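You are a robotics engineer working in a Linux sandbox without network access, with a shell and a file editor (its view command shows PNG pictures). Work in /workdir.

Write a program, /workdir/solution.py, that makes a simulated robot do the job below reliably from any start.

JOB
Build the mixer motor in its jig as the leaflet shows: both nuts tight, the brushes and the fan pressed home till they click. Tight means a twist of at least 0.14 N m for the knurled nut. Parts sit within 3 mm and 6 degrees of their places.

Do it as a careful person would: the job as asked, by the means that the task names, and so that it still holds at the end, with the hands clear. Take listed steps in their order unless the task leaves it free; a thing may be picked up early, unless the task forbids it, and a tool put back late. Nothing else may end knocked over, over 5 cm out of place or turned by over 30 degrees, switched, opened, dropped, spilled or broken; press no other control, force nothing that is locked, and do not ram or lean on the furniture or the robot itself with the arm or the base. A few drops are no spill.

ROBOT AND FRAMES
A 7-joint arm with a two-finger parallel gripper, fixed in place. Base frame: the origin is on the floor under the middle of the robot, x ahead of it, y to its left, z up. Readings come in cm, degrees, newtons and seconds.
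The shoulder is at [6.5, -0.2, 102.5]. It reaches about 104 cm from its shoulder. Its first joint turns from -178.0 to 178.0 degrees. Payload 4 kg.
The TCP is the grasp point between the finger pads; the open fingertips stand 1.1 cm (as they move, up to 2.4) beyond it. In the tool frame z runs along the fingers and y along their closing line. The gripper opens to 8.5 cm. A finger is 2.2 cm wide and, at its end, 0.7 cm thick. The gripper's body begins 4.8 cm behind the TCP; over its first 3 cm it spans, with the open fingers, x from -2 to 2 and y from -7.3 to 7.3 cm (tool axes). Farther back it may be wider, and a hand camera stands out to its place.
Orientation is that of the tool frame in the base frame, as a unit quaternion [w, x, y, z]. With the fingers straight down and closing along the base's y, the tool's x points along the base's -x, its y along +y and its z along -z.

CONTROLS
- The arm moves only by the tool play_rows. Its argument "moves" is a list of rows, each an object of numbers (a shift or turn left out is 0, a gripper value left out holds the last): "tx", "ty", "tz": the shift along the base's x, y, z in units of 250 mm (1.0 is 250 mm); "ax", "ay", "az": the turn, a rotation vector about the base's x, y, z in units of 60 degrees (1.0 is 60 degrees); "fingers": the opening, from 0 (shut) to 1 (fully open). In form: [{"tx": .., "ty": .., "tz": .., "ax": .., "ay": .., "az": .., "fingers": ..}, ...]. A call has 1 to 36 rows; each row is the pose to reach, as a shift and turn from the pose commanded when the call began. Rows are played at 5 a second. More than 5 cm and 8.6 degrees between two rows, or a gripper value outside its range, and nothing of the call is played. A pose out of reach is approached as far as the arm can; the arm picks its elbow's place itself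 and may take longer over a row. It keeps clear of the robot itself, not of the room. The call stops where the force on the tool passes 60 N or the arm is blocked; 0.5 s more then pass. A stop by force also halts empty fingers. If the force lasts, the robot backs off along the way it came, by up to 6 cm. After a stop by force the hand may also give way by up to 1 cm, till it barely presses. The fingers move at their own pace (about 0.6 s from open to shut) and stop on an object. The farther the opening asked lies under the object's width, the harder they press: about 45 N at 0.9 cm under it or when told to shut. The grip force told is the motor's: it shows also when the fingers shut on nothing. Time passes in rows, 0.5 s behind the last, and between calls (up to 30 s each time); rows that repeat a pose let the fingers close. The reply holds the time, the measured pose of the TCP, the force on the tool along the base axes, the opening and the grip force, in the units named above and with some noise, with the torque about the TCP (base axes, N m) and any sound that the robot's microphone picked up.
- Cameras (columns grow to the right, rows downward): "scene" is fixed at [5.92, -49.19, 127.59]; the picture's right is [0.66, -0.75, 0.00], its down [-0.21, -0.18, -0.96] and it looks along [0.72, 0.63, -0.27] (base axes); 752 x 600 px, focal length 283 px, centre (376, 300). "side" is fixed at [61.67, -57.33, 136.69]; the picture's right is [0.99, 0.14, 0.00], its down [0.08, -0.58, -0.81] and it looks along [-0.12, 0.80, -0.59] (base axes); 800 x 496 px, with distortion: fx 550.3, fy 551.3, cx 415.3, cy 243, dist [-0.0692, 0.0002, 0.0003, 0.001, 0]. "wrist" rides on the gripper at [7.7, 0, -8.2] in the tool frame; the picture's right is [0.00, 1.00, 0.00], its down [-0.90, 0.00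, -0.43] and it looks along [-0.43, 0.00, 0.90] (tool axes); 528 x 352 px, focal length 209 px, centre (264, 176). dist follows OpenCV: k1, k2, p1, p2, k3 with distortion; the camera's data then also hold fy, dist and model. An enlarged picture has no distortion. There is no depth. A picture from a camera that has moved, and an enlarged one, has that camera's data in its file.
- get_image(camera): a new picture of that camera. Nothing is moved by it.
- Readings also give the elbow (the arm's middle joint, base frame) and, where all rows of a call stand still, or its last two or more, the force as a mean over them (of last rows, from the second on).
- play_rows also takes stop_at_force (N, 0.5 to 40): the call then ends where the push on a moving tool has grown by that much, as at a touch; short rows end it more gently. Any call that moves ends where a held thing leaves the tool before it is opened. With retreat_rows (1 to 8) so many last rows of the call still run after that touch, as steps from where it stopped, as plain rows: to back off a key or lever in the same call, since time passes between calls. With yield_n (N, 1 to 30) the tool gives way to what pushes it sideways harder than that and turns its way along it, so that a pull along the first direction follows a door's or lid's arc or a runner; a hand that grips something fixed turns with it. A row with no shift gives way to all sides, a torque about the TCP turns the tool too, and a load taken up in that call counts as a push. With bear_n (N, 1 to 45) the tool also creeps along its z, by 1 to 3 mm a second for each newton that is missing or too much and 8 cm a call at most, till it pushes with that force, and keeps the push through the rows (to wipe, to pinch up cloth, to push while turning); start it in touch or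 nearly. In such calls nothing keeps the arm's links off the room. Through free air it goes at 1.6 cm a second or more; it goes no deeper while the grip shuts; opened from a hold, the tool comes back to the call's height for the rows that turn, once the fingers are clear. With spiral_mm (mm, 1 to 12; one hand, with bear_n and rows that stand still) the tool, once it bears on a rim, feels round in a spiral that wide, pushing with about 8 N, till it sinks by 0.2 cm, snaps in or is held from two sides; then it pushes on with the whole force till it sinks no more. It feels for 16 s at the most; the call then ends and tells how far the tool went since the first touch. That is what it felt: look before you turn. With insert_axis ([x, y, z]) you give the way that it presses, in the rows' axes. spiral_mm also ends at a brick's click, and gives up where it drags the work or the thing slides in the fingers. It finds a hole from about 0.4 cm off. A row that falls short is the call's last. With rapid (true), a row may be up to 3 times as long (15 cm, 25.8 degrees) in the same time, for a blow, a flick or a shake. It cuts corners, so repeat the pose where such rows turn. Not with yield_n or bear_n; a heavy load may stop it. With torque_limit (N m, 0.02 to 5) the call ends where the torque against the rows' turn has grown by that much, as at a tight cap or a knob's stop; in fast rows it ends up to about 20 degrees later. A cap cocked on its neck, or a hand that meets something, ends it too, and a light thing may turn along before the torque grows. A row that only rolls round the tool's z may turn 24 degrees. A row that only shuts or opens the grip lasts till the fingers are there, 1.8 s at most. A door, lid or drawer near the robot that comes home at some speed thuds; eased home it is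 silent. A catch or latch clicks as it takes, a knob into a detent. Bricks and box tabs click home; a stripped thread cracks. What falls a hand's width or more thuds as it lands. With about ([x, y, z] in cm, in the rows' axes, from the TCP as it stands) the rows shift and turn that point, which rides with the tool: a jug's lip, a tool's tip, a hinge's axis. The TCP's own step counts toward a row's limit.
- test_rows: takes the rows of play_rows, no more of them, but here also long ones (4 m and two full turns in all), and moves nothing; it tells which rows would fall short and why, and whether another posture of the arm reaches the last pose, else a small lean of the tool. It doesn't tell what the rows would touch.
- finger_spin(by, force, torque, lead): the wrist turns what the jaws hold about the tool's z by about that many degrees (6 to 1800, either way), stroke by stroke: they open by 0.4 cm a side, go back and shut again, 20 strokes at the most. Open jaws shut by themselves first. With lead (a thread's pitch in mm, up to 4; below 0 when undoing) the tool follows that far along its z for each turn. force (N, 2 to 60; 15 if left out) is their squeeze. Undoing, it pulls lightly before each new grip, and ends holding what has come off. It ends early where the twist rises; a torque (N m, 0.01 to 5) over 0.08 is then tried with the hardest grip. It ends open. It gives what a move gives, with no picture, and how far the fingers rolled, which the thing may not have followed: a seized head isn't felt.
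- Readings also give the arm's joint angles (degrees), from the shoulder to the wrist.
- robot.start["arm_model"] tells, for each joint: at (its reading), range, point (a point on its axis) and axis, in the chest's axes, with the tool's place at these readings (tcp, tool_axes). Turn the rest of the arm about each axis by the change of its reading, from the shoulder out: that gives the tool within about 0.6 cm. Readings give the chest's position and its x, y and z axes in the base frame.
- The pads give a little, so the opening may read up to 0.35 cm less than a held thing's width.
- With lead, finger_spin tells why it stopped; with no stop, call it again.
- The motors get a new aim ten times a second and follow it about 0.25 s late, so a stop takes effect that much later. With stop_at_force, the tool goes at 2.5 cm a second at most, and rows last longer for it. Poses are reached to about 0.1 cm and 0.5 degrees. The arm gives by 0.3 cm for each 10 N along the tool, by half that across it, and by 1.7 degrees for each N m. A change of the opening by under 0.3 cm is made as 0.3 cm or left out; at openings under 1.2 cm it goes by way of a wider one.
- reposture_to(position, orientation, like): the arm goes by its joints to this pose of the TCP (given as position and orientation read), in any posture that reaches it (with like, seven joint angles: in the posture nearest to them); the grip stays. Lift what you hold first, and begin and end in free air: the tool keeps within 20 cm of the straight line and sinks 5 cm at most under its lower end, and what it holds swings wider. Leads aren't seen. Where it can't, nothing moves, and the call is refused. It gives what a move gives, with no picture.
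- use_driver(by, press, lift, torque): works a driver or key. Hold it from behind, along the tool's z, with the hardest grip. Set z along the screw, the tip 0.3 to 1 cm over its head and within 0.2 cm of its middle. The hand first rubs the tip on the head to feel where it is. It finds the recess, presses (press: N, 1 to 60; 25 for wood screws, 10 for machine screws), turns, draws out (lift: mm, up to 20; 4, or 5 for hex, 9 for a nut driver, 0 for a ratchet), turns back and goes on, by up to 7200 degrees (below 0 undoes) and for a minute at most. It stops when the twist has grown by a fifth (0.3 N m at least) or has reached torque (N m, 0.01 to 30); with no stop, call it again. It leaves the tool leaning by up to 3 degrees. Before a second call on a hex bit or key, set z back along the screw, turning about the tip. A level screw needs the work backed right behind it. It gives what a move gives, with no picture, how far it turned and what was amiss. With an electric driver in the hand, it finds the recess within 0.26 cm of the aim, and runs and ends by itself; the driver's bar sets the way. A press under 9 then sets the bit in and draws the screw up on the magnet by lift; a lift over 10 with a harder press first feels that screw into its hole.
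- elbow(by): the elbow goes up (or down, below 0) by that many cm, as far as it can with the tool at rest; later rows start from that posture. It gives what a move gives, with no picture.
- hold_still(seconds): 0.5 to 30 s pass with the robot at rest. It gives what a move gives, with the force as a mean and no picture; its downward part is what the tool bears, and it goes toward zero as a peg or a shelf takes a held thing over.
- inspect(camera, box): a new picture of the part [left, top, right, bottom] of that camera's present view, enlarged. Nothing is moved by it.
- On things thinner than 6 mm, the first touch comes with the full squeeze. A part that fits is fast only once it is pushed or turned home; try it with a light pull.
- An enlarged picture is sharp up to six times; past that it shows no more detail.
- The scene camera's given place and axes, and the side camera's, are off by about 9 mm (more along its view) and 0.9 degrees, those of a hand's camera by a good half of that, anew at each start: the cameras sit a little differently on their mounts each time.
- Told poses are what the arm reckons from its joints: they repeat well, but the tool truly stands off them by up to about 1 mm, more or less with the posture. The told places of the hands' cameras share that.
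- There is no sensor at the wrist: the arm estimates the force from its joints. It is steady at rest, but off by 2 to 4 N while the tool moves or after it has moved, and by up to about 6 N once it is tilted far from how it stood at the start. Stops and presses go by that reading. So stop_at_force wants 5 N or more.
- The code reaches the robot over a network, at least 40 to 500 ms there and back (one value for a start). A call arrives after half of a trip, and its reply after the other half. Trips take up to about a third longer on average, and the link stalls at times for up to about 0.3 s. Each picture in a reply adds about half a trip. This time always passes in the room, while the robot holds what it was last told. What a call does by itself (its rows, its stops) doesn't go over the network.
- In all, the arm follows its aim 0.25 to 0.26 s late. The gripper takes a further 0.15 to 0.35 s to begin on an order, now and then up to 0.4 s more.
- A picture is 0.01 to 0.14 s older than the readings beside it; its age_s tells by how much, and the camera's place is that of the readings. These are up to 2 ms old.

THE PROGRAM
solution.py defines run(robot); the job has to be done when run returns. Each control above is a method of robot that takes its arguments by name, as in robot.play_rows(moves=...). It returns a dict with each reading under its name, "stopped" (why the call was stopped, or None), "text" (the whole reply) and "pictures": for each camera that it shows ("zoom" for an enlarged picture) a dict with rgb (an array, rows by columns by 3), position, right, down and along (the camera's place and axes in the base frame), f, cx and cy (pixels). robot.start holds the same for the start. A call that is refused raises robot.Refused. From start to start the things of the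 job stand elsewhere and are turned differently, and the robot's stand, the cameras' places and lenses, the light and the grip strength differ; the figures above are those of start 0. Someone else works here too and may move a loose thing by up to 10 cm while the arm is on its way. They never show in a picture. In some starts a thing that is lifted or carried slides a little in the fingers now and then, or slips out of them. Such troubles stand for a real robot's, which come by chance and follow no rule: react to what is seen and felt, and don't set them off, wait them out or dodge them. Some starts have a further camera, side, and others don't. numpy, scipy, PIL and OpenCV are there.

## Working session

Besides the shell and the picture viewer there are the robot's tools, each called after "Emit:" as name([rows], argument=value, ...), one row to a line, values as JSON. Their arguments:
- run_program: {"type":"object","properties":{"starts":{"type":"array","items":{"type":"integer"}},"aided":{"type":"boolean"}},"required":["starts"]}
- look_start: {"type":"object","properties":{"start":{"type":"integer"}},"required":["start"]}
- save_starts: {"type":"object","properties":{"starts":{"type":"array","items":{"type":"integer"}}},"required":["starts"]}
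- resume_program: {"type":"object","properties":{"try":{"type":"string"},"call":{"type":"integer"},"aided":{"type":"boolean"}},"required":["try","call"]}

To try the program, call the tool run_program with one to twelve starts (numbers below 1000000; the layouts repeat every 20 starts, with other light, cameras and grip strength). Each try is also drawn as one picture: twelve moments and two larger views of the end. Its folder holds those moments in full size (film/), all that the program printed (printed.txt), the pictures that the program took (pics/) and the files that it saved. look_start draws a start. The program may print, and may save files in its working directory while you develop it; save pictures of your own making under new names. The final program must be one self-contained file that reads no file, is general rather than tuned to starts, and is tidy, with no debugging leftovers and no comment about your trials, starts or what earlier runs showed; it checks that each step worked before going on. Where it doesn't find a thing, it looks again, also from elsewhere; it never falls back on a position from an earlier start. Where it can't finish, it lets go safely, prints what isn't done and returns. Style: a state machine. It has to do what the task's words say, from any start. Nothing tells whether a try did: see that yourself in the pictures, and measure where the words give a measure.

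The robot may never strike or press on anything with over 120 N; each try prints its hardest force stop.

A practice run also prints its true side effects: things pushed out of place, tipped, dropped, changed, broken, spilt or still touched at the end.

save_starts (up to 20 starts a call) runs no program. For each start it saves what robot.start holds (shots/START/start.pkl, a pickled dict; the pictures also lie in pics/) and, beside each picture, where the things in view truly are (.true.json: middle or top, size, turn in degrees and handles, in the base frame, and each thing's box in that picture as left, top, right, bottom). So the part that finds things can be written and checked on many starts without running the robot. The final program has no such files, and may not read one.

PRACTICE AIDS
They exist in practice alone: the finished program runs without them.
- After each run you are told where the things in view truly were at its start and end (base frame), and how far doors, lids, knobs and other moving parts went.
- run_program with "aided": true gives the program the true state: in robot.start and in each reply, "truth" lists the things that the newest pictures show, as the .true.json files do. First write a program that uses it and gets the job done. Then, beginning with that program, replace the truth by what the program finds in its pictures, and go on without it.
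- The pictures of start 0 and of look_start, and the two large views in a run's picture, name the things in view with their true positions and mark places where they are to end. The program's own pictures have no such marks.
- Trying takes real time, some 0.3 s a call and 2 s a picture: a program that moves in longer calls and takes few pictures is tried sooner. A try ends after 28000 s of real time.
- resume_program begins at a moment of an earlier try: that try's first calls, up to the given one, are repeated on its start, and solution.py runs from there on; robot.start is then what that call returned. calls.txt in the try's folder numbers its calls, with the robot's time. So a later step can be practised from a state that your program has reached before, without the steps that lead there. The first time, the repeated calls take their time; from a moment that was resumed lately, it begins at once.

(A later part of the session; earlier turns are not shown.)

```bash
cd /workdir && sed -n 1,330p src/80_job.py
```

```text
# ---------------------------------------------------------------- the state machine

PECKS = [(0.11, angle) for angle in (0, 180, 60, 240, 120, 300)] + [(0.22, angle) for angle in range(0, 360, 40)]
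BRUSH_TRIES = [(0, 0), (0, 0.14), (0, -0.14), (0.13, 0.05), (-0.13, 0.05), (0, 0.28), (0, -0.26),
               (0.13, 0.2), (-0.13, 0.2), (0.13, -0.12), (-0.13, -0.12), (0.25, 0.05), (-0.25, 0.05)]
CIRCLES = [(radius, angle) for radius in (0.1, 0.2) for angle in range(0, 360, 45)]
RINGS = ((42, -8, 18), (53, -13, 15), (62, -18, 13))       # distance, lean and spacing of the survey's views
FAIR = 4.0                                                 # a grasp that costs more is worth a regrasp
PATIENCE = 12                                              # troubles in one step before the job is given up
MENDS = {"bearing": "seat", "nut": "screw", "brush": "pinch", "fan": "seat"}


class Job(Worker):
    """Each state is a method that returns the name of the next state."""

    def __init__(self, robot):
        super().__init__(robot)
        self.jig = self.part = self.views = self.chosen = self.placing = self.bias = self.reason = None
        self.done, self.staging, self.entering, self.fast = [], False, False, False
        self.troubles = self.searches = self.mends = 0

    @property
    def step(self):
        return STEPS[len(self.done)]

    @property
    def frame(self):
        """The motor's frame: that of the lower bracket, once it stands in the jig."""
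        return self.done[0].pose if self.done else self.jig.pose @ shift(z=1.0)

    def advance(self, state):
        """Run one state. Returns the next one, which after a trouble is its remedy."""
        try:
            return getattr(self, state)()
        except (Trouble, self.arm.robot.Refused) as trouble:
            note(f"TROUBLE in {state}: {trouble}")
            self.troubles, self.reason = self.troubles + 1, str(trouble)
            if self.troubles > PATIENCE + 6:
                return None
            if self.troubles > PATIENCE + (3 if self.arm.gripping else 0):
                return "leave"
            return getattr(trouble, "remedy", "recover")

    # -- after a trouble

    def recover(self):
        if self.held:
            return "withdraw" if self.entering else "set_down"
        return "verify" if self.entering else "choose" if self.bench else "survey"

    def withdraw(self):
        """Draw the part back out the way it came, to put it down and take it anew."""
        self.entering = not self.edge_on(self.backed_off(), 0.3, 12)
        return "release" if self.entering else "set_down"

    def slipped(self):
        """The part has left the fingers: it may be on its way into the motor, or anywhere on the table."""
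        thing = self.held
        thing.pose, thing.examined = self.arm.tool @ inv(self.hold), False
        self.held = self.grasp = self.hold = None
        self.arm.go(shift(z=3) @ self.arm.tool, 0.8)
        self.entering = bool(self.placing) and math.dist(thing.centre[:2], self.jig.centre[:2]) < 9
        if self.entering:
            return "trace"
        self.bench.things.remove(thing)
        return "survey"

    def leave(self):
        """Ease down whatever is still in the hand, and draw the hand clear."""
        if self.arm.gripping:
            self.edge_on(pose(Z * (self.bench.height - self.room().lowest(self.arm.tool, self.arm.opening))) @ self.arm.tool, 0.4)
            self.let_go()
        self.held = None
        if self.bench:
            self.rise()
        return None

    # -- finding things

    def glide(self, polar):
        """Move through the free air high over the bench."""
        arm = self.arm
        for _ in range(4):
            if arm.play(eased(arm, arm.here(), np.array(polar, float), 4.0), FULL_OPEN):
                return
            if not arm.shied:
                break
        raise Trouble("the arm was stopped on its way")

    def survey(self):
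        """Take pictures all over the table; each new search does so from other places."""
        arm, level, self.entering = self.arm, self.arm.shoulder[2] + 4.5, False
        if self.bench:
            self.rise()
        self.views, span = [], (-34, 104)
        for ring, (distance, lean, spacing) in enumerate(RINGS):
            bearings = np.arange(span[1] - self.searches * 0.4 % 1 * spacing, span[0] - spacing / 2, -spacing)
            for bearing in bearings[::-1] if ring == 1 else bearings:
                self.glide([bearing, distance - 2 * (self.searches % 3), level, 0, lean, 0])
                self.views.append(arm.look([132, 12 - 6 * ring, 396, 188 - 6 * ring]))
            if ring == 0:
                if arm.eye.table is None:
                    arm.eye.table = table_colour([view.rgb for view in self.views])
                seen = [b for b, view in zip(bearings, self.views) if hue_map(view, "table")[:120, 130:400].mean() > 0.1]
                span = (min(seen), max(seen)) if seen else span
        self.searches += 1
        return "take_stock" if self.bench else "calibrate"

    def calibrate(self):
        """Find the jig, and with it the true place of the hand camera."""
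        arm, views = self.arm, []
        placed = find_jig(self.views, table_height(self.views))
        if placed is None:
            raise Trouble("the jig is not in sight")
        jig = Thing("jig", placed)
        bearing, top = arm.polar(placed)[0], placed[:3, 3] + 1.8 * Z
        for roll, lean, height in ((-120, (0, 0), 22), (-120, (0, 0), 36), (0, (0, 0), 36), (0, (0, 0), 22),
                                   (0, (30, 0), 21), (0, (-30, 0), 21), (0, (0, -28), 21), (120, (0, 0), 22)):
            rotation = arm.from_polar([bearing, 1, 0, *lean, roll])[:3, :3]
            self.glide(arm.polar(pose(top + rotation[:, 2] * height / rotation[2, 2], rotation)))
            views.append(arm.look_at(jig.skin[::20], 2.0))
        jig.pose, misfit = calibrate(arm.eye, views, placed)
        note("calibrated", jig=jig.pose[:3, 3], misfit=misfit)
        if misfit > 0.12:
            raise Trouble("the views of the jig disagree")
        self.jig, self.bench = jig, Bench(jig.pose[2, 3])
        self.bench.things.append(jig)
        self.bench.outline = table_outline(Chart(self.bench, self.views, jig.centre, 62))
        return "take_stock"

    def missing(self):
        return [kind for kind in KINDS for _ in range(KINDS[kind].count - len(self.bench.all(kind)))]

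    def take_stock(self):
        """Strike out what is no longer in its place, and find what is missing."""
        bench = self.bench
        if not bench.all("leaflet"):
            bench.things += find_leaflet(Chart(bench, self.views, self.jig.centre, 70, 0.8), self.arm.shoulder)
        chart = Chart(bench, self.views, self.jig.centre, 62)
        bench.things = [thing for thing in bench.things if thing.fitted or thing.kind not in KINDS or still_there(chart, thing)]
        if self.searches > 2:
            bench.mirages = []
        new = census(chart, self.missing())
        stock(self, new)
        self.views = None
        return "survey" if self.searches == 1 and (self.missing() or not bench.all("leaflet")) else "choose"

    def examine(self, thing):
        """Look at a loose thing from close by, to see just how it lies."""
        views = self.views_of(thing)
        placed, share, flat = fit_closely(self.bench, thing, views)
        note("located", thing, placed, share, views, flat=flat)
        if share < 0.33:
            self.bench.things.remove(thing)
            self.bench.mirages.append(thing)
            raise Trouble(f"the {thing.kind} is not where it was seen", "survey")
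        thing.pose, thing.flat, thing.examined = placed, flat, True

    # -- choosing what to pick up, and how

    def choose(self):
        self.entering, self.placing = False, None
        if len(self.done) == len(STEPS) or self.troubles > PATIENCE:
            return "leave"
        loose = [thing for thing in self.bench.loose() if thing.kind == self.step.kind]
        if not loose:
            self.reason = f"no {self.step.kind} is to be found"
            return "survey" if self.searches < 6 else "leave"
        if abs(self.arm.joints[2]) > 40:
            self.arm.read(self.arm.robot.elbow(by=25))
        self.part = min(loose, key=lambda thing: np.linalg.norm(thing.centre - self.jig.centre) - 30 * thing.shifts)
        self.examine(self.part)
        return "plan"

    def step_cost(self, thing, *ignored):
        return grasp_for_step(self.arm, self.room(thing, *ignored), thing, self.step, self.frame)

    def stage(self, thing):
        """Where to shift a thing: the step's part so that the step can follow, any other out of the way."""
        def sequel(shifted):
            if thing is self.part:
                return min(self.step_cost(shifted, thing)[0], 12 - 3 * shifted.pose[2, 2])
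            distance = np.linalg.norm(shifted.centre - self.part.centre)
            return 6 * ramp(distance, 16, 8) + (1 - shifted.pose[2, 2]) * (thing.kind not in ("armature", "sleeve"))

        return Staging(self.arm, self.bench, thing, sequel)

    def neighbours(self, thing):
        """The other loose things, the nearest first, each with its distance."""
        tree = cKDTree(thing.skin)
        others = [(tree.query(other.skin)[0].min(), other) for other in self.bench.loose() if other is not thing]
        return sorted(others, key=lambda pair: pair[0])

    def way_to_shift(self, thing, chain=()):
        """The thing and a grasp to shift it by; or, if others hinder that, one of them and a grasp for that."""
        near = [other for distance, other in self.neighbours(thing) if distance < 6 and other not in chain]
        loads = [other for other in near if lies_on(other, thing)]
        if not loads and thing.shifts < 3:
            grasp = self.stage(thing).grasp()[1]
            if grasp:
                return thing, grasp
        for other in (loads or near)[:3] if len(chain) < 2 else ():
            found = self.way_to_shift(other, (*chain, thing))
            if found:
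                return found
        return None

    def next_move(self):
        """What to pick up next, by which grasp, and whether it is only to be shifted."""
        part, loose = self.part, self.bench.loose()
        for thing in loose if not self.done else ():
            found = thing is not part and crowds(thing, self.frame) and self.way_to_shift(thing, (part,))
            if found:
                return (*found, True)
        cost, grasp = self.step_cost(part)
        ready = grasp and (part.flat or part.shifts > 1) and not any(lies_on(other, part) for other in loose if other is not part)
        if ready and (cost < FAIR or part.shifts):
            return part, grasp, False
        if part.shifts and not grasp:
            for thing in sorted(loose, key=lambda thing: min(np.linalg.norm(thing.centre - at.centre) for at in (part, self.jig)))[1:5]:
                found = self.step_cost(part, thing)[1] and self.way_to_shift(thing, (part,))
                if found:
                    return (*found, True)
        found = self.way_to_shift(part)
        if found:
            return (*found, True)
        if grasp:
            return part, grasp, False
        raise Trouble(f"there is no way to grasp the {part.kind}")

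    def plan(self):
        """Settle on the next move, looking closely at whatever the hand or the thing would pass narrowly."""
        doubtful = [other for distance, other in self.neighbours(self.part) if distance < 1.0 and not other.examined]
        if not doubtful:
            thing, grasp, self.staging = self.next_move()
            self.chosen = (thing, grasp)
            tools = [thing.pose @ grasp.hold @ shift(z=-back) for back in (0, 2, 4.5)]
            doubtful = [other for other in self.bench.loose() if not other.examined
                        and (other is thing or min(hand_gap(tool, open_wide(grasp.grip), other.skin) for tool in tools) < 0.9)]
            note("grasp", kind=thing.kind, staging=self.staging, pitch=grasp.pitch, hold=grasp.hold[:3, 3], polar=self.arm.polar(tools[0]))
        for other in doubtful:
            self.examine(other)
        return "plan" if doubtful else "pick"

    def pick(self):
        self.take(*self.chosen)
        return "set_down" if self.staging else "bring"

    def set_down(self):
        """Put the thing in the hand down on bare table, or else back where it was."""
        arm, thing = self.arm, self.held
        self.check_hold()
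        cost, placed = self.stage(thing).best(self.hold, self.grasp.grip.width)
        placed = self.origin if placed is None else placed
        note("set down", cost=cost, at=placed[:3, 3], polar=arm.polar(placed @ self.hold))
        self.travel(shift(z=3) @ placed @ self.hold)
        if self.check_hold():
            placed = self.stage(thing).best(self.hold, self.grasp.grip.width)[1]
            placed = self.origin if placed is None else placed
            self.travel(shift(z=3) @ placed @ self.hold)
        goal = placed @ self.hold
        goal[2, 3] += max(0.0, self.bench.height + 0.12 - hand_lowest(goal, self.grasp.grip.width))
        if self.edge_on(shift(z=0.7) @ goal, 0.5, 9):
            arm.go(shift(z=0.5) @ goal, 0.2)
            arm.go(goal, 0.1, stop_at_force=7)
        self.let_go()
        thing.examined, thing.flat, thing.shifts = False, True, thing.shifts + 1
        arm.go(arm.tool @ shift(z=-4.5), 0.8)
        return "choose"

    # -- fitting a part

    @property
    def home(self):
        """The part's place in the motor, as the hand camera last had it."""
        return self.bias @ self.frame @ self.placing.home

    @property
    def way(self):
        return self.frame[:3, :3] @ self.step.way

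    def goal(self, short):
        """The tool's pose with the held part this far short of home."""
        return pose(-self.way * short) @ self.home @ self.hold

    def shortfall(self):
        placed = self.arm.tool @ inv(self.hold) if self.held else self.part.pose
        return float((self.home[:3, 3] - placed[:3, 3]) @ self.way)

    def bring(self):
        """Settle how the part, as it lies in the fingers now, is to go in, and carry it to the motor."""
        self.check_hold()
        if self.unsure:
            raise Trouble(f"the {self.step.kind} has slid too far in the fingers")
        placing = best_placing(self.arm, self.room(), self.step, self.frame, self.hold, self.grasp.grip.width)
        if placing.home is None:
            raise Trouble(f"the {self.step.kind} can't be fitted as it is held")
        self.bias, self.placing = np.eye(4), placing
        note("placing", cost=placing.cost, drop=placing.drop, polar=self.arm.polar(self.goal(0)))
        self.arm.heard, self.fast, self.mends = [], self.step.kind not in ("nut", "brush", "fan"), 0
        self.travel(self.goal(self.step.lead + self.step.hover))
        self.entering = True
        return "aim"

    def anchor(self, view, point, reach=9.0, kinds=None):
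        """How the motor's parts round this point stand off their recorded places, as this view has them."""
        def moved(x):
            return pose(point) @ twist(x) @ pose(-point)

        sights = []
        for thing in [self.jig] + self.done:
            if kinds is None or thing.kind in kinds:
                near = thing.solid.within(lambda p, q=carry(inv(thing.pose), point): np.linalg.norm(p - q, axis=1) < reach)
                sights.append((view, near, lambda x, at=thing.pose: moved(x) @ at, self.bench.screens(point, thing)))
        x, share = align(sights, (0.1, 0.1, 0.04, 0.05, 0.05, 0.3), 0.35)
        note("anchor", x=x, share=share, show=([view], [(s[1], s[2](x)) for s in sights]))
        return moved(x)

    def backed_off(self):
        """The tool's pose with the part drawn straight back to where it is aimed from."""
        return pose(-self.way * max(0.0, self.step.lead + self.step.hover - self.shortfall())) @ self.arm.tool

    def heed_slide(self, least):
        if self.check_hold(least=least) or self.unsure:
            self.arm.go(self.backed_off(), 0.5)
            raise Trouble(f"the {self.step.kind} has slid in the fingers", "bring")

    def aim(self):
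```

```bash
cd /workdir && sed -n 331,600p src/80_job.py
```

```text
        """Look at the part and its place together, and line them up."""
        arm, step = self.arm, self.step
        self.heed_slide(0)
        entry = carry(self.frame @ self.placing.home, (0, 0, 0)) - self.way * step.lead
        around = entry + step.guide[0] * np.array([(a, b, 0) for a in (-0.6, 0.6) for b in (-0.6, 0.6)] + [(0, 0, -0.8)])
        self.bias = self.anchor(arm.look_at(around, 0.5), entry, *step.guide)
        self.line_up()
        if step.kind == "brush":
            return "plug"
        self.heed_slide(1)
        return "insert"

    def line_up(self):
        """Creep up to the entry, correcting as the part comes on."""
        arm, step, errs = self.arm, self.step, []
        for gap in (0.9, 0.5, 0.35, 0.25, 0.2, 0.2):
            arm.go(self.goal(step.lead + gap), 0.4 if gap > 0.6 else 0.2)
            off = carry(arm.tool @ inv(self.hold), (0, 0, 0)) - carry(self.goal(step.lead + gap) @ inv(self.hold), (0, 0, 0))
            errs.append(np.linalg.norm(np.cross(off, self.way)))
            if gap < 0.4 and errs[-1] < 0.04:
                break
        note("aimed", errs=errs)

    def feed(self, end):
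        """Go on, slowly at first, until the part is this far short of home. Returns whether it got there."""
        first = max(end, self.shortfall() - 0.9)
        return self.edge_on(self.goal(first), 0.1) and (first == end or self.edge_on(self.goal(end), 0.3))

    def insert(self):
        """Feed the part in. Where it is held up, see whether it has slid, and try a little to each side."""
        arm, step, drop = self.arm, self.step, self.placing.drop
        tries, centre, deepest = 0, self.bias, self.shortfall()
        side, enough = unit(np.cross(self.way, self.frame[:3, 0])), max(drop, step.tight) + 0.25
        while not self.feed(drop if drop > 0.4 else -0.4) and self.shortfall() > enough:
            slid = self.check_hold(least=1)
            short = self.shortfall()
            note("held up", short=short, force=arm.force, tries=tries)
            if tries == len(PECKS) or slid and farthest(self.held.solid, arm.tool @ inv(self.hold), self.goal(short) @ inv(self.hold)) > 0.8:
                raise Trouble(f"the {step.title} does not go in")
            if short < enough:
                break
            if short < deepest - 0.6:
                tries, centre, deepest = 0, self.bias, short
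            arm.go(pose(-self.way * 0.4) @ arm.tool, 0.2)
            radius, angle = PECKS[tries]
            self.bias, tries = pose(turn(self.way, angle) @ side * radius * (not slid)) @ centre, tries + 1
            arm.go(self.goal(short + 0.3), 0.1)
        note("inserted", short=self.shortfall(), force=arm.force, off=arm.tool[:3, 3] - self.goal(0)[:3, 3])
        if step.kind == "bearing":
            self.press(self.goal(0), 12)
        if step.kind == "fan":
            self.press(self.goal(0), 46)
        if step.kind in ("bearing", "nut"):
            self.let_go()
            return MENDS[step.kind]
        return "release"

    def press(self, home, most, slack=None):
        """Push toward this pose of the tool, on its line, till a click is heard or the force is `most`; then ease off.

        With `slack`, that near to the pose is near enough; held up farther off, the tool feels round in a small circle.
        """
        arm, way, side = self.arm, self.way, unit(np.cross(self.way, self.frame[:3, 0]))
        arm.aim, start, rest = arm.tool, arm.tool, arm.force
        offsets, offset, sliding = iter(CIRCLES), np.zeros(3), False
        for _ in range(70):
            error = home[:3, 3] + offset - arm.tool[:3, 3]
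            ahead, pushing = error @ way, (rest - arm.force) @ way
            note("push", short=ahead, off=error - way * ahead, force=arm.force, sound=arm.heard)
            if "snap" in arm.heard or ahead < -0.45 or slack and ahead < slack / 2 and pushing > 20:
                break
            if pushing > most - 1.5:
                radius, angle = next(offsets, (None, None))
                if slack is None or ahead < slack or radius is None:
                    break
                error = error - offset
                offset = turn(way, angle) @ side * radius
                error = error + offset
            stride = np.clip((most - pushing) / 24, -0.1, 0.55 if sliding and ahead > 1.1 else 0.25)
            before = arm.tool[:3, 3]
            if not arm.push(way * stride + 0.8 * (error - way * ahead), 0.2):
                break
            sliding = (arm.tool[:3, 3] - before) @ way > 0.6 * stride > 0
        eased_off = pose(way * ((arm.tool[:3, 3] - start[:3, 3]) @ way) + offset) @ start
        arm.play(arm.line(arm.aim, eased_off, 0.4), base=arm.aim)

    def seat(self):
        """Press a bearing, or a fan that has not clicked, home with the fingertips."""
        arm, thing, short = self.arm, self.part, max(self.shortfall(), 0.0)
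        opening = 1.1 if self.step.title == "upper bearing" else 0.5
        rotation = (self.home @ self.chosen[1].hold)[:3, :3]
        edge = -1.1 if rotation[2, 0] > 0.2 else 0
        goal = pose(carry(self.home, (0, 0, thing.solid.high[2])) - rotation @ (edge, 0, tip_reach(opening)), rotation)
        if self.mends:
            self.travel(shift(z=short + 3) @ goal, opening)
        else:
            arm.go(shift(z=1.3) @ arm.tool, 0.4)
            arm.set_fingers(opening)
        arm.go(shift(z=short + 0.5) @ goal, 0.3)
        arm.go(shift(z=short + 0.3) @ goal, 0.1)
        arm.go(shift(z=-0.2) @ goal, 0.1, stop_at_force=6)
        self.press(goal, 46 if self.mends else 36, 0.15 if thing.kind == "bearing" else None)
        note("seated", off=arm.tool[:3, 3] - goal[:3, 3])
        arm.go(shift(z=4) @ arm.tool, 0.8)
        return "verify"

    def screw(self):
        """Take a nut that sits on its stud squarely, and turn it down tight."""
        arm, grasp = self.arm, self.chosen[1]
        tool = pose(-self.way * max(self.shortfall(), 0.0)) @ self.home @ grasp.hold
        if self.mends:
            self.travel(shift(z=3) @ tool, open_wide(grasp.grip))
        if apart(arm.tool, tool) > 0.08 or between(arm.tool[:3, 2], tool[:3, 2]) > 1.5:
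            self.edge_on(tool, 0.2)
        for _ in range(4):
            arm.read(arm.robot.finger_spin(by=900, force=15, torque=0.25, lead=1.0))
            note("spun", width=arm.opening, left=(arm.tool[:3, 3] - (self.home @ grasp.hold)[:3, 3]), text=arm.stopped)
            if arm.stopped:
                break
        self.fast, arm.aim = "torque asked for" in (arm.stopped or ""), arm.tool
        arm.go(shift(z=4) @ arm.tool, 0.8)
        return "verify"

    def give(self):
        """How far the top of the motor has given way to the part."""
        top = self.done[7]
        view = self.arm.look_at(top.skin[::10], 1.0)
        shifts = np.arange(-0.6, 1.2, 0.04)
        scores = sweep(top.solid, self.bias @ top.pose, shifts[:, None] * self.way, [view], 0.08, self.bench.screens(top.centre, top))
        note("give", shift=shifts[scores.argmax()], score=scores.max(), show=([view], [(top.solid, pose(shifts[scores.argmax()] * self.way) @ self.bias @ top.pose)]))
        return shifts[scores.argmax()]

    def plug(self):
        """Slide a brush part way into its holder. A miss is seen, not felt: the motor tips that easily."""
        arm, step, centre = self.arm, self.step, self.bias
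        across = np.cross(Z, self.way)
        for aside, up in BRUSH_TRIES:
            if aside or up:
                self.bias = pose(across * aside + Z * up) @ centre
                self.line_up()
            arm.push(self.way * (self.shortfall() - step.lead + 0.55), 0.09)
            if self.shortfall() + self.give() < step.lead - 0.22:
                break
            arm.push(-self.way * 0.85, 0.15)
            if self.give() < -0.15:
                break
        else:
            raise Trouble("the brush finds no way in")
        for reach in (0.15, 0.25, 0.35):
            arm.push(self.way * (self.shortfall() - 0.8), 0.09)
            if self.shortfall() + self.give() < 0.97:
                break
            wiggle = [pose(d * reach * k) @ arm.aim for d in (Z, across, Z) for k in (0.5, 1, 0.5, 0, -0.5, -1, -0.5, 0)]
            arm.play(wiggle, base=arm.aim)
        short = self.shortfall()
        self.let_go()
        self.part.pose = pose(-self.way * short) @ self.frame @ self.placing.home
        arm.go(shift(z=4) @ arm.tool, 0.5)
        return "pinch"

    def pinch(self):
        """Squeeze a brush home: one finger on its cap, the other behind the upper bracket."""
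        arm, brush, top = self.arm, self.part, self.done[7]
        home = self.frame @ self.placing.home
        width = 6.76
        poses = [home @ shift(3.2) @ spin(Z, -12 * side) @ pose((-1.41, -2.15 * side, 0.4), tool_down(yaw))
                 for side in (1, -1) for yaw in (90, -90)]
        tips = min(poses, key=lambda tool: strain(arm, tool @ shift(z=-2)))
        self.travel(tips @ shift(z=-7.5), FULL_OPEN)
        view = arm.look_at(np.vstack([top.skin[::10], brush.skin[::10]]), 0.8)
        bias = self.anchor(view, top.centre, 6.0, ("upper bracket",))
        shorts, screens = np.arange(-0.1, 1.5, 0.04), self.bench.screens(brush.centre, brush)
        found = []
        for sag in (0, 3, 6, 9, 12):
            placed = bias @ home @ shift(1.2, 0, 0.7) @ spin(Y, -sag) @ shift(-1.2, 0, -0.7)
            scores = sweep(brush.solid, placed, -shorts[:, None] * self.way, [view], 0.08, screens)
            found.append((scores.max(), shorts[scores.argmax()], 2.9 * math.tan(math.radians(sag)), placed))
        score, short, sag, placed = max(found, key=lambda f: f[0])
        note("brush stands", short=short, sag=sag, score=[f[0] for f in found], show=([view], [(brush.solid, pose(-self.way * short) @ placed)]))

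        def hand(left, opening, rise):
            """The pose with the outer finger on the cap of a brush that is `left` short of home."""
            return pose(Z * rise - self.way * (left + (width - opening) / 2)) @ bias @ tips @ shift(z=-tip_reach(opening))

        start = hand((short + FULL_OPEN - width) / 2, FULL_OPEN, -sag / 2)
        arm.go(shift(z=2.4) @ start, 0.6)
        arm.go(shift(z=2.0) @ start, 0.2)
        if not arm.go(start, 0.2, stop_at_force=7):
            note("pinch stopped", off=arm.tool[:3, 3] - start[:3, 3], force=arm.force)
        if sag > 0.2:
            arm.go(hand(short - 0.2, FULL_OPEN, -sag / 2), 0.1)
            arm.go(hand(short - 0.45, FULL_OPEN, sag / 2), 0.08)
            short -= 0.3
        last = -1.1
        for left in np.arange(short + 0.1, -1.2, -0.36):
            opening = width + max(left, 0)
            arm.play([hand(max(left, 0), opening, sag / 2)] * 2, width + left, base=arm.aim)
            note("push", left=left, width=arm.opening, force=arm.force, torque=arm.torque, sound=arm.heard)
            if left < last:
                break
            if "snap" in arm.heard:
                last = max(last, min(left, -0.1))
        arm.play([hand(0.8, FULL_OPEN, sag / 2)], FULL_OPEN, base=arm.aim)
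        arm.go(shift(z=5) @ arm.tool, 0.6)
        return "verify"

    def release(self):
        self.let_go()
        self.arm.go(shift(z=4) @ self.arm.tool, 0.8)
        return "verify"

    # -- checking a step

    def motor_views(self, margin):
        """Two views of the part, each set right by the parts that are in place."""
        views = self.views_of(self.part, margin)
        for view in views:
            view.tool = inv(self.anchor(view, self.part.pose[:3, 3])) @ view.tool
        return views

    def standing(self, placed):
        """How far a part in this pose is short of home, and whether it is on its way there: in line and not tilted."""
        home, middle = self.frame @ self.placing.home, self.part.solid.middle
        offset = carry(home, middle) - carry(placed, middle)
        upright = between(placed[:3, 2], home[:3, 2]) < (14 if self.part.kind in MENDS else 5)
        return float(offset @ self.way), upright and np.linalg.norm(np.cross(offset, self.way)) < 0.4

    def verify(self):
        """See that the part sits in its place, and has clicked or is tight if it should be."""
        thing = self.part
        thing.pose = self.frame @ self.placing.home
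        views, screens = self.motor_views(2.0), self.bench.screens(thing.centre, thing)
        placed, share = refine(thing.solid, thing.pose, views, (0.1, 0.1, 0.2, 3, 3, 2), 0.4, screens)
        note("verified", thing, placed, share, views, local=(inv(self.frame) @ placed)[:3, 3], tilt=between(placed[:3, 2], Z))
        short, in_line = self.standing(placed)
        self.fast = self.fast or "snap" in self.arm.heard
        if share < (0.3 if self.mends else 0.38) or short > 0.24 or not in_line:
            raise Trouble(f"the {self.step.title} is not in its place", "trace")
        if not self.fast and self.mends < 3:
            self.mends += 1
            raise Trouble(f"the {self.step.title} is not fast", MENDS[thing.kind])
        thing.pose = refine(thing.solid, thing.pose, views, (0.1, 0.1, 0.002, 0.02, 0.02, 1), 0.3, screens)[0]
        thing.fitted = True
        self.done.append(thing)
        self.troubles, self.searches = 0, 1
        return "choose"

    def trace(self):
        """Look for the part all along its way into the motor, and choose how to go on from there."""
        thing, lead, home = self.part, self.step.lead, self.frame @ self.placing.home
        thing.pose = pose(-self.way * lead / 2) @ home
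        views, screens = self.motor_views(2.5 + lead / 2), self.bench.screens(thing.centre, thing)
        guesses = [nudged(home, np.r_[-self.way * short, turn(Z, yaw) @ X * tilt], thing.solid.middle)
                   for short in np.arange(0, lead + 1.1, 1.0) for tilt, yaw in [(0, 0)] + [(8, yaw) for yaw in range(0, 360, 90)]]
        tried = sorted((search(thing.solid, guess, views, 0.75, 0.15, (0,), 0.6, screens) for guess in guesses), key=lambda pair: -pair[1])
        placed, share = max((refine(thing.solid, guess, views, (0.3, 0.3, 0.3, 6, 6, 5), 0.3, screens) for guess, _ in tried[:4]),
                            key=lambda pair: pair[1])
        note("traced", thing, placed, share, views, standing=self.standing(placed))
        if share < 0.36:
            self.bench.things.remove(thing)
            return "survey"
        thing.pose, thing.shifts, self.mends = placed, 0, self.mends + 1
        short, in_line = self.standing(placed)
        if in_line and short < 0.2:
            return "verify"
        return MENDS[thing.kind] if in_line and thing.kind in MENDS and short < lead - 0.1 else "choose"
```

```bash
cd /workdir && ./lg 045 49 0 420 "push\|anchor\|aimed\|in hand\|closed" 150 | head -110
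```

```text
[0] == survey lower bracket t=0
[7] JOINTS [174.3, -17.6, 109.9, 94.0, 19.5, 72.5, -17.2]
[9] JOINTS [156.2, -18.0, 109.6, 94.0, 19.6, 72.5, -17.3]
[11] JOINTS [140.0, -16.5, 113.8, 93.7, 17.0, 72.1, -14.5]
[13] JOINTS [124.5, -15.1, 117.6, 93.8, 15.7, 71.7, -13.3]
[15] JOINTS [111.0, -13.4, 125.2, 93.5, 12.2, 71.2, -9.4]
[17] JOINTS [97.7, -12.0, 131.8, 93.4, 10.0, 70.9, -7.0]
[19] JOINTS [156.3, -29.2, 121.0, 79.2, 29.8, 73.1, -21.0]
[21] JOINTS [169.8, -30.6, 117.6, 79.0, 31.7, 74.0, -22.5]
[23] JOINTS [175.4, -39.9, 97.5, 80.3, 47.0, 81.3, -33.9]
[45] JOINTS [171.3, -47.3, 101.3, 66.3, 55.7, 82.2, -30.4]
[47] JOINTS [158.8, -47.1, 101.9, 65.8, 55.3, 82.6, -30.5]
[48] == calibrate lower bracket t=28
[57] JOINTS [175.5, -56.0, 95.3, 61.1, 61.9, 91.9, -75.1]
[64] calibrated jig=[45.67 45.68 72.05] misfit=0.01
[64] == take_stock lower bracket t=45
[64] leaflet score=0.74328053
[64] stock boar0.1 fiel0.2 uppe0.2 fan0.4 slee0.2 nut0.3 bear0.5 nut0.1 bear0.5 slee0.3 brus0.2 brus1.7 missing ['block', 'armature', 'lower bracket',
[64] == survey lower bracket t=208
[82] JOINTS [134.6, -35.6, 100.7, 83.1, 41.9, 78.6, -31.6]
[84] JOINTS [148.3, -35.9, 99.1, 84.1, 42.5, 78.0, -32.5]
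[86] JOINTS [164.1, -36.7, 98.9, 83.0, 43.2, 79.6, -32.8]
[106] JOINTS [169.1, -46.4, 98.1, 71.2, 56.5, 82.2, -33.7]
[108] JOINTS [155.9, -46.4, 98.3, 70.9, 55.8, 82.0, -32.9]
[110] JOINTS [142.9, -45.9, 98.8, 71.4, 55.6, 81.5, -32.9]
[111] == take_stock lower bracket t=242
[111] stock missing ['block', 'armature', 'lower bracket', 'air baffle']
[111] == choose lower bracket t=254
[111] == survey lower bracket t=254
[113] JOINTS [175.5, -26.4, 95.4, 90.4, 28.2, 83.0, -26.9]
[115] JOINTS [175.3, -23.6, 95.7, 92.4, 25.6, 80.1, -24.4]
[129] JOINTS [147.9, -32.5, 100.1, 86.9, 38.8, 76.3, -30.8]
[131] JOINTS [162.1, -33.2, 98.7, 86.8, 39.3, 76.7, -31.3]
[147] JOINTS [166.7, -42.4, 100.7, 75.5, 51.2, 78.1, -32.7]
[149] JOINTS [154.0, -42.1, 101.2, 75.5, 50.8, 78.1, -32.5]
[150] == take_stock lower bracket t=280
[150] stock lowe0.4 brus1.4 missing ['block', 'armature', 'air baffle']
[150] == choose lower bracket t=293
[151] JOINTS [166.7, -28.2, 138.1, 75.1, 23.0, 66.0, -14.2]
[154] REPOSTURE joints=[39.7 18.9 15.6 73.2 -5. 88.6 -5.9] how=[45. 0. -10.68]
[159] located lower bracket share 0.18 at [39.6 67.63 80.91] moved [0.15 0.04 0.29] rot [-0.5 0.37 1.98] TRUE [39.7, 67.7, 80.3] tilt 0 flat=False
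[159] TROUBLE in choose: the lower bracket is not where it was seen 
[159] == survey lower bracket t=310
[200] == take_stock lower bracket t=337
[200] stock lowe0.3 missing ['block', 'armature', 'air baffle']
[200] == choose lower bracket t=348
[205] located lower bracket share 0.52 at [39.57 67.57 80.41] moved [0.12 -0.16 0.01] rot [0.03 -0.04 -1.56] TRUE [39.7, 67.7, 80.3] tilt 0 flat=True
[205] grasp kind=lower bracket staging=False pitch=20 hold=[-3.9 0.01 16.21] polar=[65.01 71.99 88.26 17.49 -9.71 61.1]
[207] pre-grasp lower bracket share 0.62 at [39.77 67.57 80.41] moved [0.19 0.01 0.] rot [0.16 0.34 0.09] 
[213] placing cost=0.00 drop=0 polar=[52.71 60.88 89.4 -2.7 -20.15 -7.48]
[215] == aim lower bracket t=374
[224] inserted short=-0.04 force=[-0.9 -0.5 3.5] off=[0.02 0.07 -0.04]
[232] verified lower bracket share 0.53 at [45.72 45.67 81.51] moved [0.05 -0.01 0.11] rot [0.03 0.28 0.1] TRUE [45.8, 45.8, 81.3] tilt 0 local=[-0.01
[232] == choose lower bearing t=390
[237] located bearing share 0.54 at [57.11 35.25 74.34] moved [0.04 -0.03 0.14] rot [0.34 -5.26 5.75] TRUE [57.1, 35.2, 73.7] tilt 0 flat=False
[237] grasp kind=bearing staging=True pitch=10 hold=[-0.92 -0.53 2.47] polar=[34.64 60.85 76.36 -2.23 -14.65 1.43]
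[239] pre-grasp bearing share 0.44 at [57.04 35.09 74.34] moved [-0.08 -0.16 0.] rot [0. -0. 0.] 
[243] TROUBLE in pick: the fingers missed the bearing 
[243] == recover lower bearing t=416
[243] == choose lower bearing t=416
[249] located bearing share 0.46 at [57.06 35.01 73.8] moved [0.03 -0.08 -0.54] rot [-0.61 5.24 -0.02] TRUE [57.2, 35.1, 73.7] tilt 0 flat=True
[249] grasp kind=bearing staging=False pitch=35 hold=[-0.45 -0.43 2.89] polar=[34.27 61.31 76.34 9.15 -33.78 15.15]
[251] pre-grasp bearing share 0.63 at [57.1 34.89 73.79] moved [0.03 -0.12 -0.01] rot [0.01 -0.01 0.] 
[258] TROUBLE in pick: the fingers missed the bearing 
[258] == recover lower bearing t=428
[258] == choose lower bearing t=428
[264] located bearing share 0.50 at [57.39 35.25 73.8] moved [0.29 0.36 0.01] rot [-0.01 0.01 0.04] TRUE [57.6, 35.4, 73.7] tilt 0 flat=True
[264] grasp kind=bearing staging=False pitch=35 hold=[-0.6 -0.15 2.89] polar=[34.58 61.71 76.34 -9.15 -33.78 -15.15]
[266] pre-grasp bearing share 0.61 at [57.4 35.27 73.79] moved [0.01 0.02 -0.01] rot [-0. -0.01 0.] 
[270] TROUBLE in pick: the fingers missed the bearing 
[270] == recover lower bearing t=441
[270] == choose lower bearing t=441
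[276] located bearing share 0.48 at [57.67 35.27 73.8] moved [0.27 -0. 0.01] rot [0. 0.01 -0.52] TRUE [57.9, 35.4, 73.7] tilt 0 flat=True
[276] grasp kind=bearing staging=False pitch=35 hold=[-0.01 -0.62 2.89] polar=[33.81 62.24 76.34 30.46 -17.24 60.49]
[278] pre-grasp bearing share 0.64 at [57.89 35.19 73.79] moved [0.22 -0.08 -0.01] rot [0. -0. 0.] 
[280] STOP play_rows stopped in row 1: the held thing left the tool; the commanded pose is now the measured one
[280] MOVED sealed bearing [57.8, 36.2, 73.7] 0 from (57.9, 35.4, 73.7) tcp [57.9, 34.54, 76.35]
[280] MOVED sealed bearing [61.9, 31.6, 73.7] 0 from (62.0, 31.0, 73.7) tcp [57.9, 34.54, 76.35]
[280] MOVED parts board [59.3, 29.3, 73.0] 0 from (59.4, 28.6, 73.0) tcp [57.9, 34.54, 76.35]
[282] TROUBLE in pick: the fingers missed the bearing 
[282] == recover lower bearing t=453
[282] == choose lower bearing t=453
[289] located bearing share 0.49 at [57.8 36.15 74.24] moved [-0.09 0.95 0.44] rot [-4.5 -4.06 0.53] TRUE [57.8, 36.2, 73.7] tilt 0 flat=False
[289] grasp kind=upper bracket staging=True pitch=10 hold=[-0.08 0. 2.58] polar=[33.92 71.36 74.63 0.67 -9.98 3.85]
[294] located upper bracket share 0.42 at [65.27 39.87 74.13] moved [-0.01 -0.01 0.33] rot [2.08 1.5 0.06] TRUE [65.4, 39.9, 73.7] tilt 0 flat=False
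[294] grasp kind=upper bracket staging=True pitch=10 hold=[-0.08 0. 2.58] polar=[33.88 71.34 74.96 3.22 -9.89 3.73]
[296] pre-grasp upper bracket share 0.33 at [65.28 39.85 74.12] moved [0.01 -0.02 -0.01] rot [0. -0.15 -0.34] 
[296] TROUBLE in pick: the upper bracket is no longer there 
[296] == recover lower bearing t=506
[296] == choose lower bearing t=506
[302] located bearing share 0.48 at [57.64 36.07 73.8] moved [-0.16 -0.08 -0.43] rot [4.48 4.08 -0.05] TRUE [57.8, 36.2, 73.7] tilt 0 flat=True
[302] grasp kind=bearing staging=False pitch=45 hold=[-0.53 -0.89 2.76] polar=[34.43 62.08 76.21 22.83 -38.78 30.48]
[304] pre-grasp bearing share 0.62 at [57.75 35.91 73.79] moved [0.11 -0.16 -0.01] rot [-0.01 0.01 0.] 
[309] MOVED sealed bearing [58.3, 36.7, 73.7] 0 from (57.8, 36.2, 73.7) tcp [57.4, 34.95, 76.21]
[311] TROUBLE in pick: the fingers missed the bearing 
[311] == recover lower bearing t=519
[311] == choose lower bearing t=519
[316] JOINTS [75.9, 28.9, 71.7, 74.5, 152.5, -94.9, -154.2]
[317] REPOSTURE joints=[41.9 18.7 11.1 73.1 -3.6 88.4 3.5] how=[45. 0. 0.37]
[320] located bearing share 0.57 at [58.01 36.54 73.62] moved [0.26 0.63 -0.17] rot [-0.35 0.51 0.01] TRUE [58.2, 36.7, 73.7] tilt 0 flat=False
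[320] grasp kind=upper bracket staging=True pitch=30 hold=[-0.22 0. 2.53] polar=[33.88 71.2 74.91 4.39 -29.86 3.27]
[322] pre-grasp upper bracket share 0.41 at [65.17 39.76 74.11] moved [-0.1 -0.11 -0.02] rot [-0.03 -0.09 -0.11] 
[326] hand fit shares=[0.36 0.55 0.55]
[327] SLID kind=upper bracket by=0.62 unsure=False
[328] == set_down lower bearing t=557
[329] hand fit shares=[0.51 0.51 0.51]
[329] set down cost=2.80 at=[30.4 54.83 72.05] polar=[66.01 59.76 75.12 -2.87 -31.51 -6.02]
[337] == choose lower bearing t=582
[343] located bearing share 0.64 at [58.02 36.53 73.64] moved [0.01 -0.01 0.02] rot [-0.72 -0.3 1.25] TRUE [58.2, 36.7, 73.7] tilt 0 flat=False
[343] grasp kind=fan staging=True pitch=10 hold=[-0.97 0.02 2.08] polar=[24.57 69.85 74.53 2.62 -9.65 15.21]
```

```bash
cd /workdir && ./lg 045 44 290 340 "push\|anchor\|aimed" 170 | head -20; echo; ./lg 045 42 215 240 "push\|anchor\|aimed" 190 | head -24; ls runs/045_start49 | head -100 | tr '\n' ' '
```

```text
[290] in hand armature share 0.68 at [31.75 38.7 93.66] moved [0.16 -0.14 -0.79] rot [-0.7 -0.03 0.17] by=0.05 slid=[0.02 -0.01 -0.03] turn=[0.05 -0.06 0.]
[294] in hand armature share 0.66 at [31.67 38.7 84.24] moved [-0.06 0.01 -9.4] rot [0.61 -0.01 -0.59] by=0.03 slid=[0.01 -0. -0.02] turn=[-0.05 -0.01 0.]
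[294] held up short=1.52 force=[-0.9 -0.5 -4.1] tries=0
[299] in hand armature share 0.66 at [31.73 38.76 84.26] moved [0.06 0.06 0.04] rot [-0.33 0.27 0.36] by=0.03 slid=[0.01 -0.01 -0.02] turn=[-0.04 0.04 0.]
[299] held up short=1.53 force=[-2.1 -1.3 -2.] tries=1
[305] inserted short=0.13 force=[0.4 1. -2.9] off=[0.07 0. 0.13]
[313] verified armature share 0.50 at [31.7 38.82 82.67] moved [-0.01 0.03 -0.01] rot [0.1 0.08 0.] TRUE [31.7, 38.7, 82.6] tilt 0 local=[0.05 -0.02 0.79] tilt=0.11
[313] == choose sleeve t=642
[318] located sleeve share 0.50 at [38.39 31.64 72.06] moved [-0.67 -0.76 -0.92] rot [8.45 -8.52 2.58] TRUE [39.2, 32.3, 73.2] tilt 72 flat=False
[318] TROUBLE in plan: there is no way to grasp the sleeve 
[318] == recover sleeve t=648
[318] == choose sleeve t=648
[323] located sleeve share 0.46 at [38.33 31.59 72.] moved [-0.05 -0.05 -0.06] rot [-17.53 16.41 0.47] TRUE [39.2, 32.3, 73.2] tilt 72 flat=False
[323] TROUBLE in plan: there is no way to grasp the sleeve 
[323] == recover sleeve t=654
[323] == choose sleeve t=654
[328] located sleeve share 0.44 at [38.37 31.44 72.21] moved [0.04 -0.15 0.2] rot [-3.89 8.04 -0.17] TRUE [39.2, 32.3, 73.2] tilt 72 flat=False
[328] TROUBLE in plan: there is no way to grasp the sleeve 
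[328] == recover sleeve t=659
[328] == choose sleeve t=659

[219] verified field coil share 0.59 at [31.51 45.94 80.68] moved [0.03 0.03 -0.18] rot [-0.23 0.2 0.38] TRUE [31.7, 45.9, 80.9] tilt 0 local=[0. 0.02 4.1] tilt=0.26
[219] == choose armature t=464
[224] located armature share 0.36 at [30.32 62.55 73.75] moved [0.01 0. 0.22] rot [-2.83 1.71 -1.12] TRUE [30.6, 62.4, 73.8] tilt 90 flat=True
[224] grasp kind=armature staging=False pitch=60 hold=[-1.52 0.5 13.43] polar=[72.64 67.68 75.3 -32.74 -5.65 71.61]
[226] pre-grasp armature share 0.49 at [30.45 62.57 73.74] moved [0.14 0.02 -0.01] rot [0.05 0.08 -0.11] 
[228] closed width=2.37 want=2.38 force=[-0.1 1.7 2.7] err=[-0.04 0. 0.04]
[229] in hand armature share 0.51 at [30.47 62.61 73.75] moved [0.01 0.04 0.01] rot [-0.05 0.19 -0.02] by=0.07 slid=[0. 0.07 0.02] turn=[0.12 0.04 -0.]
[231] hand fit shares=[0.12 0.47 0.5]
[231] in hand armature share 0.47 at [30.4 63.19 76.37] moved [-0.09 0.57 2.63] rot [14.04 23.06 7.42] by=5.81 slid=[-1.04 0. 0.] turn=[-0.04 28.06 -0.01]
[232] in hand armature share 0.56 at [30.39 63.17 76.32] moved [-0.1 0.55 2.59] rot [14.47 23.02 7.89] by=0.11 slid=[-0.01 -0.06 0.01] turn=[-0.54 0.37 0.]
[232] SLID kind=armature by=5.90 unsure=True
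[232] TROUBLE in bring: the armature has slid too far in the fingers 
[232] == recover armature t=482
[232] == set_down armature t=482
[233] in hand armature share 0.61 at [30.4 63.2 76.28] moved [-0.02 0. -0.08] rot [0.37 -0.01 0.38] by=0.11 slid=[0. -0.01 0.02] turn=[-0.31 0.34 0.]
[233] SLID kind=armature by=0.11 unsure=True
[233] set down cost=inf at=[38.01 57.95 73.71] polar=[72.98 68.17 74.52 -59. 6.68 66.35]
[233] TROUBLE in set_down: no free way for the arm 
[233] == recover armature t=485
[233] == set_down armature t=485
[234] in hand armature share 0.61 at [30.41 63.2 76.33] moved [-0. -0.03 0.01] rot [-0.01 -0.53 0.17] by=0.12 slid=[-0.01 0. -0.02] turn=[-0.25 -0.34 -0.]
[234] SLID kind=armature by=0.12 unsure=True
[234] set down cost=inf at=[38.01 57.95 73.71] polar=[72.97 68.17 74.51 -58.59 6.79 66.28]
[234] TROUBLE in set_down: no free way for the arm 
calls.txt film film.png log.txt n0159_located.jpg n0205_located.jpg n0207_pre-grasp.jpg n0211_inhand.jpg n0213_inhand.jpg n0216_inhand.jpg n0217_anchor.jpg n0222_inhand.jpg n0231_anchor.jpg n0232_verified.jpg n0237_located.jpg n0239_pre-grasp.jpg n0249_located.jpg n0251_pre-grasp.jpg n0264_located.jpg n0266_pre-grasp.jpg n0276_located.jpg n0278_pre-grasp.jpg n0289_located.jpg n0294_located.jpg n0296_pre-grasp.jpg n0302_located.jpg n0304_pre-grasp.jpg n0320_located.jpg n0322_pre-grasp.jpg n0326_inhand.jpg n0327_inhand.jpg n0329_inhand.jpg n0332_inhand.jpg n0343_located.jpg n0348_located.jpg n0353_located.jpg n0355_pre-grasp.jpg n0358_inhand.jpg n0360_inhand.jpg n0362_inhand.jpg n0373_located.jpg n0375_pre-grasp.jpg n0386_located.jpg n0388_pre-grasp.jpg n0394_inhand.jpg n0396_inhand.jpg n0398_inhand.jpg n0399_anchor.jpg n0406_inhand.jpg n0431_anchor.jpg n0432_verified.jpg pics printed.txt s0000_0_survey.pkl s0048_0_calibrate.pkl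 s0064_0_survey.pkl s0064_0_take_stock.pkl s0111_0_choose.pkl s0111_0_survey.pkl s0111_0_take_stock.pkl s0150_0_choose.pkl s0150_0_take_stock.pkl s0159_0_survey.pkl s0200_0_choose.pkl s0200_0_take_stock.pkl s0205_0_pick.pkl s0205_0_plan.pkl s0212_0_bring.pkl s0215_0_aim.pkl s0222_0_insert.pkl s0224_0_release.pkl s0226_0_verify.pkl s0232_1_choose.pkl s0237_1_pick.pkl s0237_1_plan.pkl s0243_1_choose.pkl s0243_1_recover.pkl s0249_1_pick.pkl s0249_1_plan.pkl s0258_1_choose.pkl s0258_1_recover.pkl s0264_1_pick.pkl s0264_1_plan.pkl s0270_1_choose.pkl s0270_1_recover.pkl s0276_1_pick.pkl s0276_1_plan.pkl s0282_1_choose.pkl s0282_1_recover.pkl s0289_1_plan.pkl s0294_1_pick.pkl s0294_1_plan.pkl s0296_1_choose.pkl s0296_1_recover.pkl s0302_1_pick.pkl s0302_1_plan.pkl s0311_1_choose.pkl s0311_1_recover.pkl s0320_1_pick.pkl s0320_1_plan.pkl 
```

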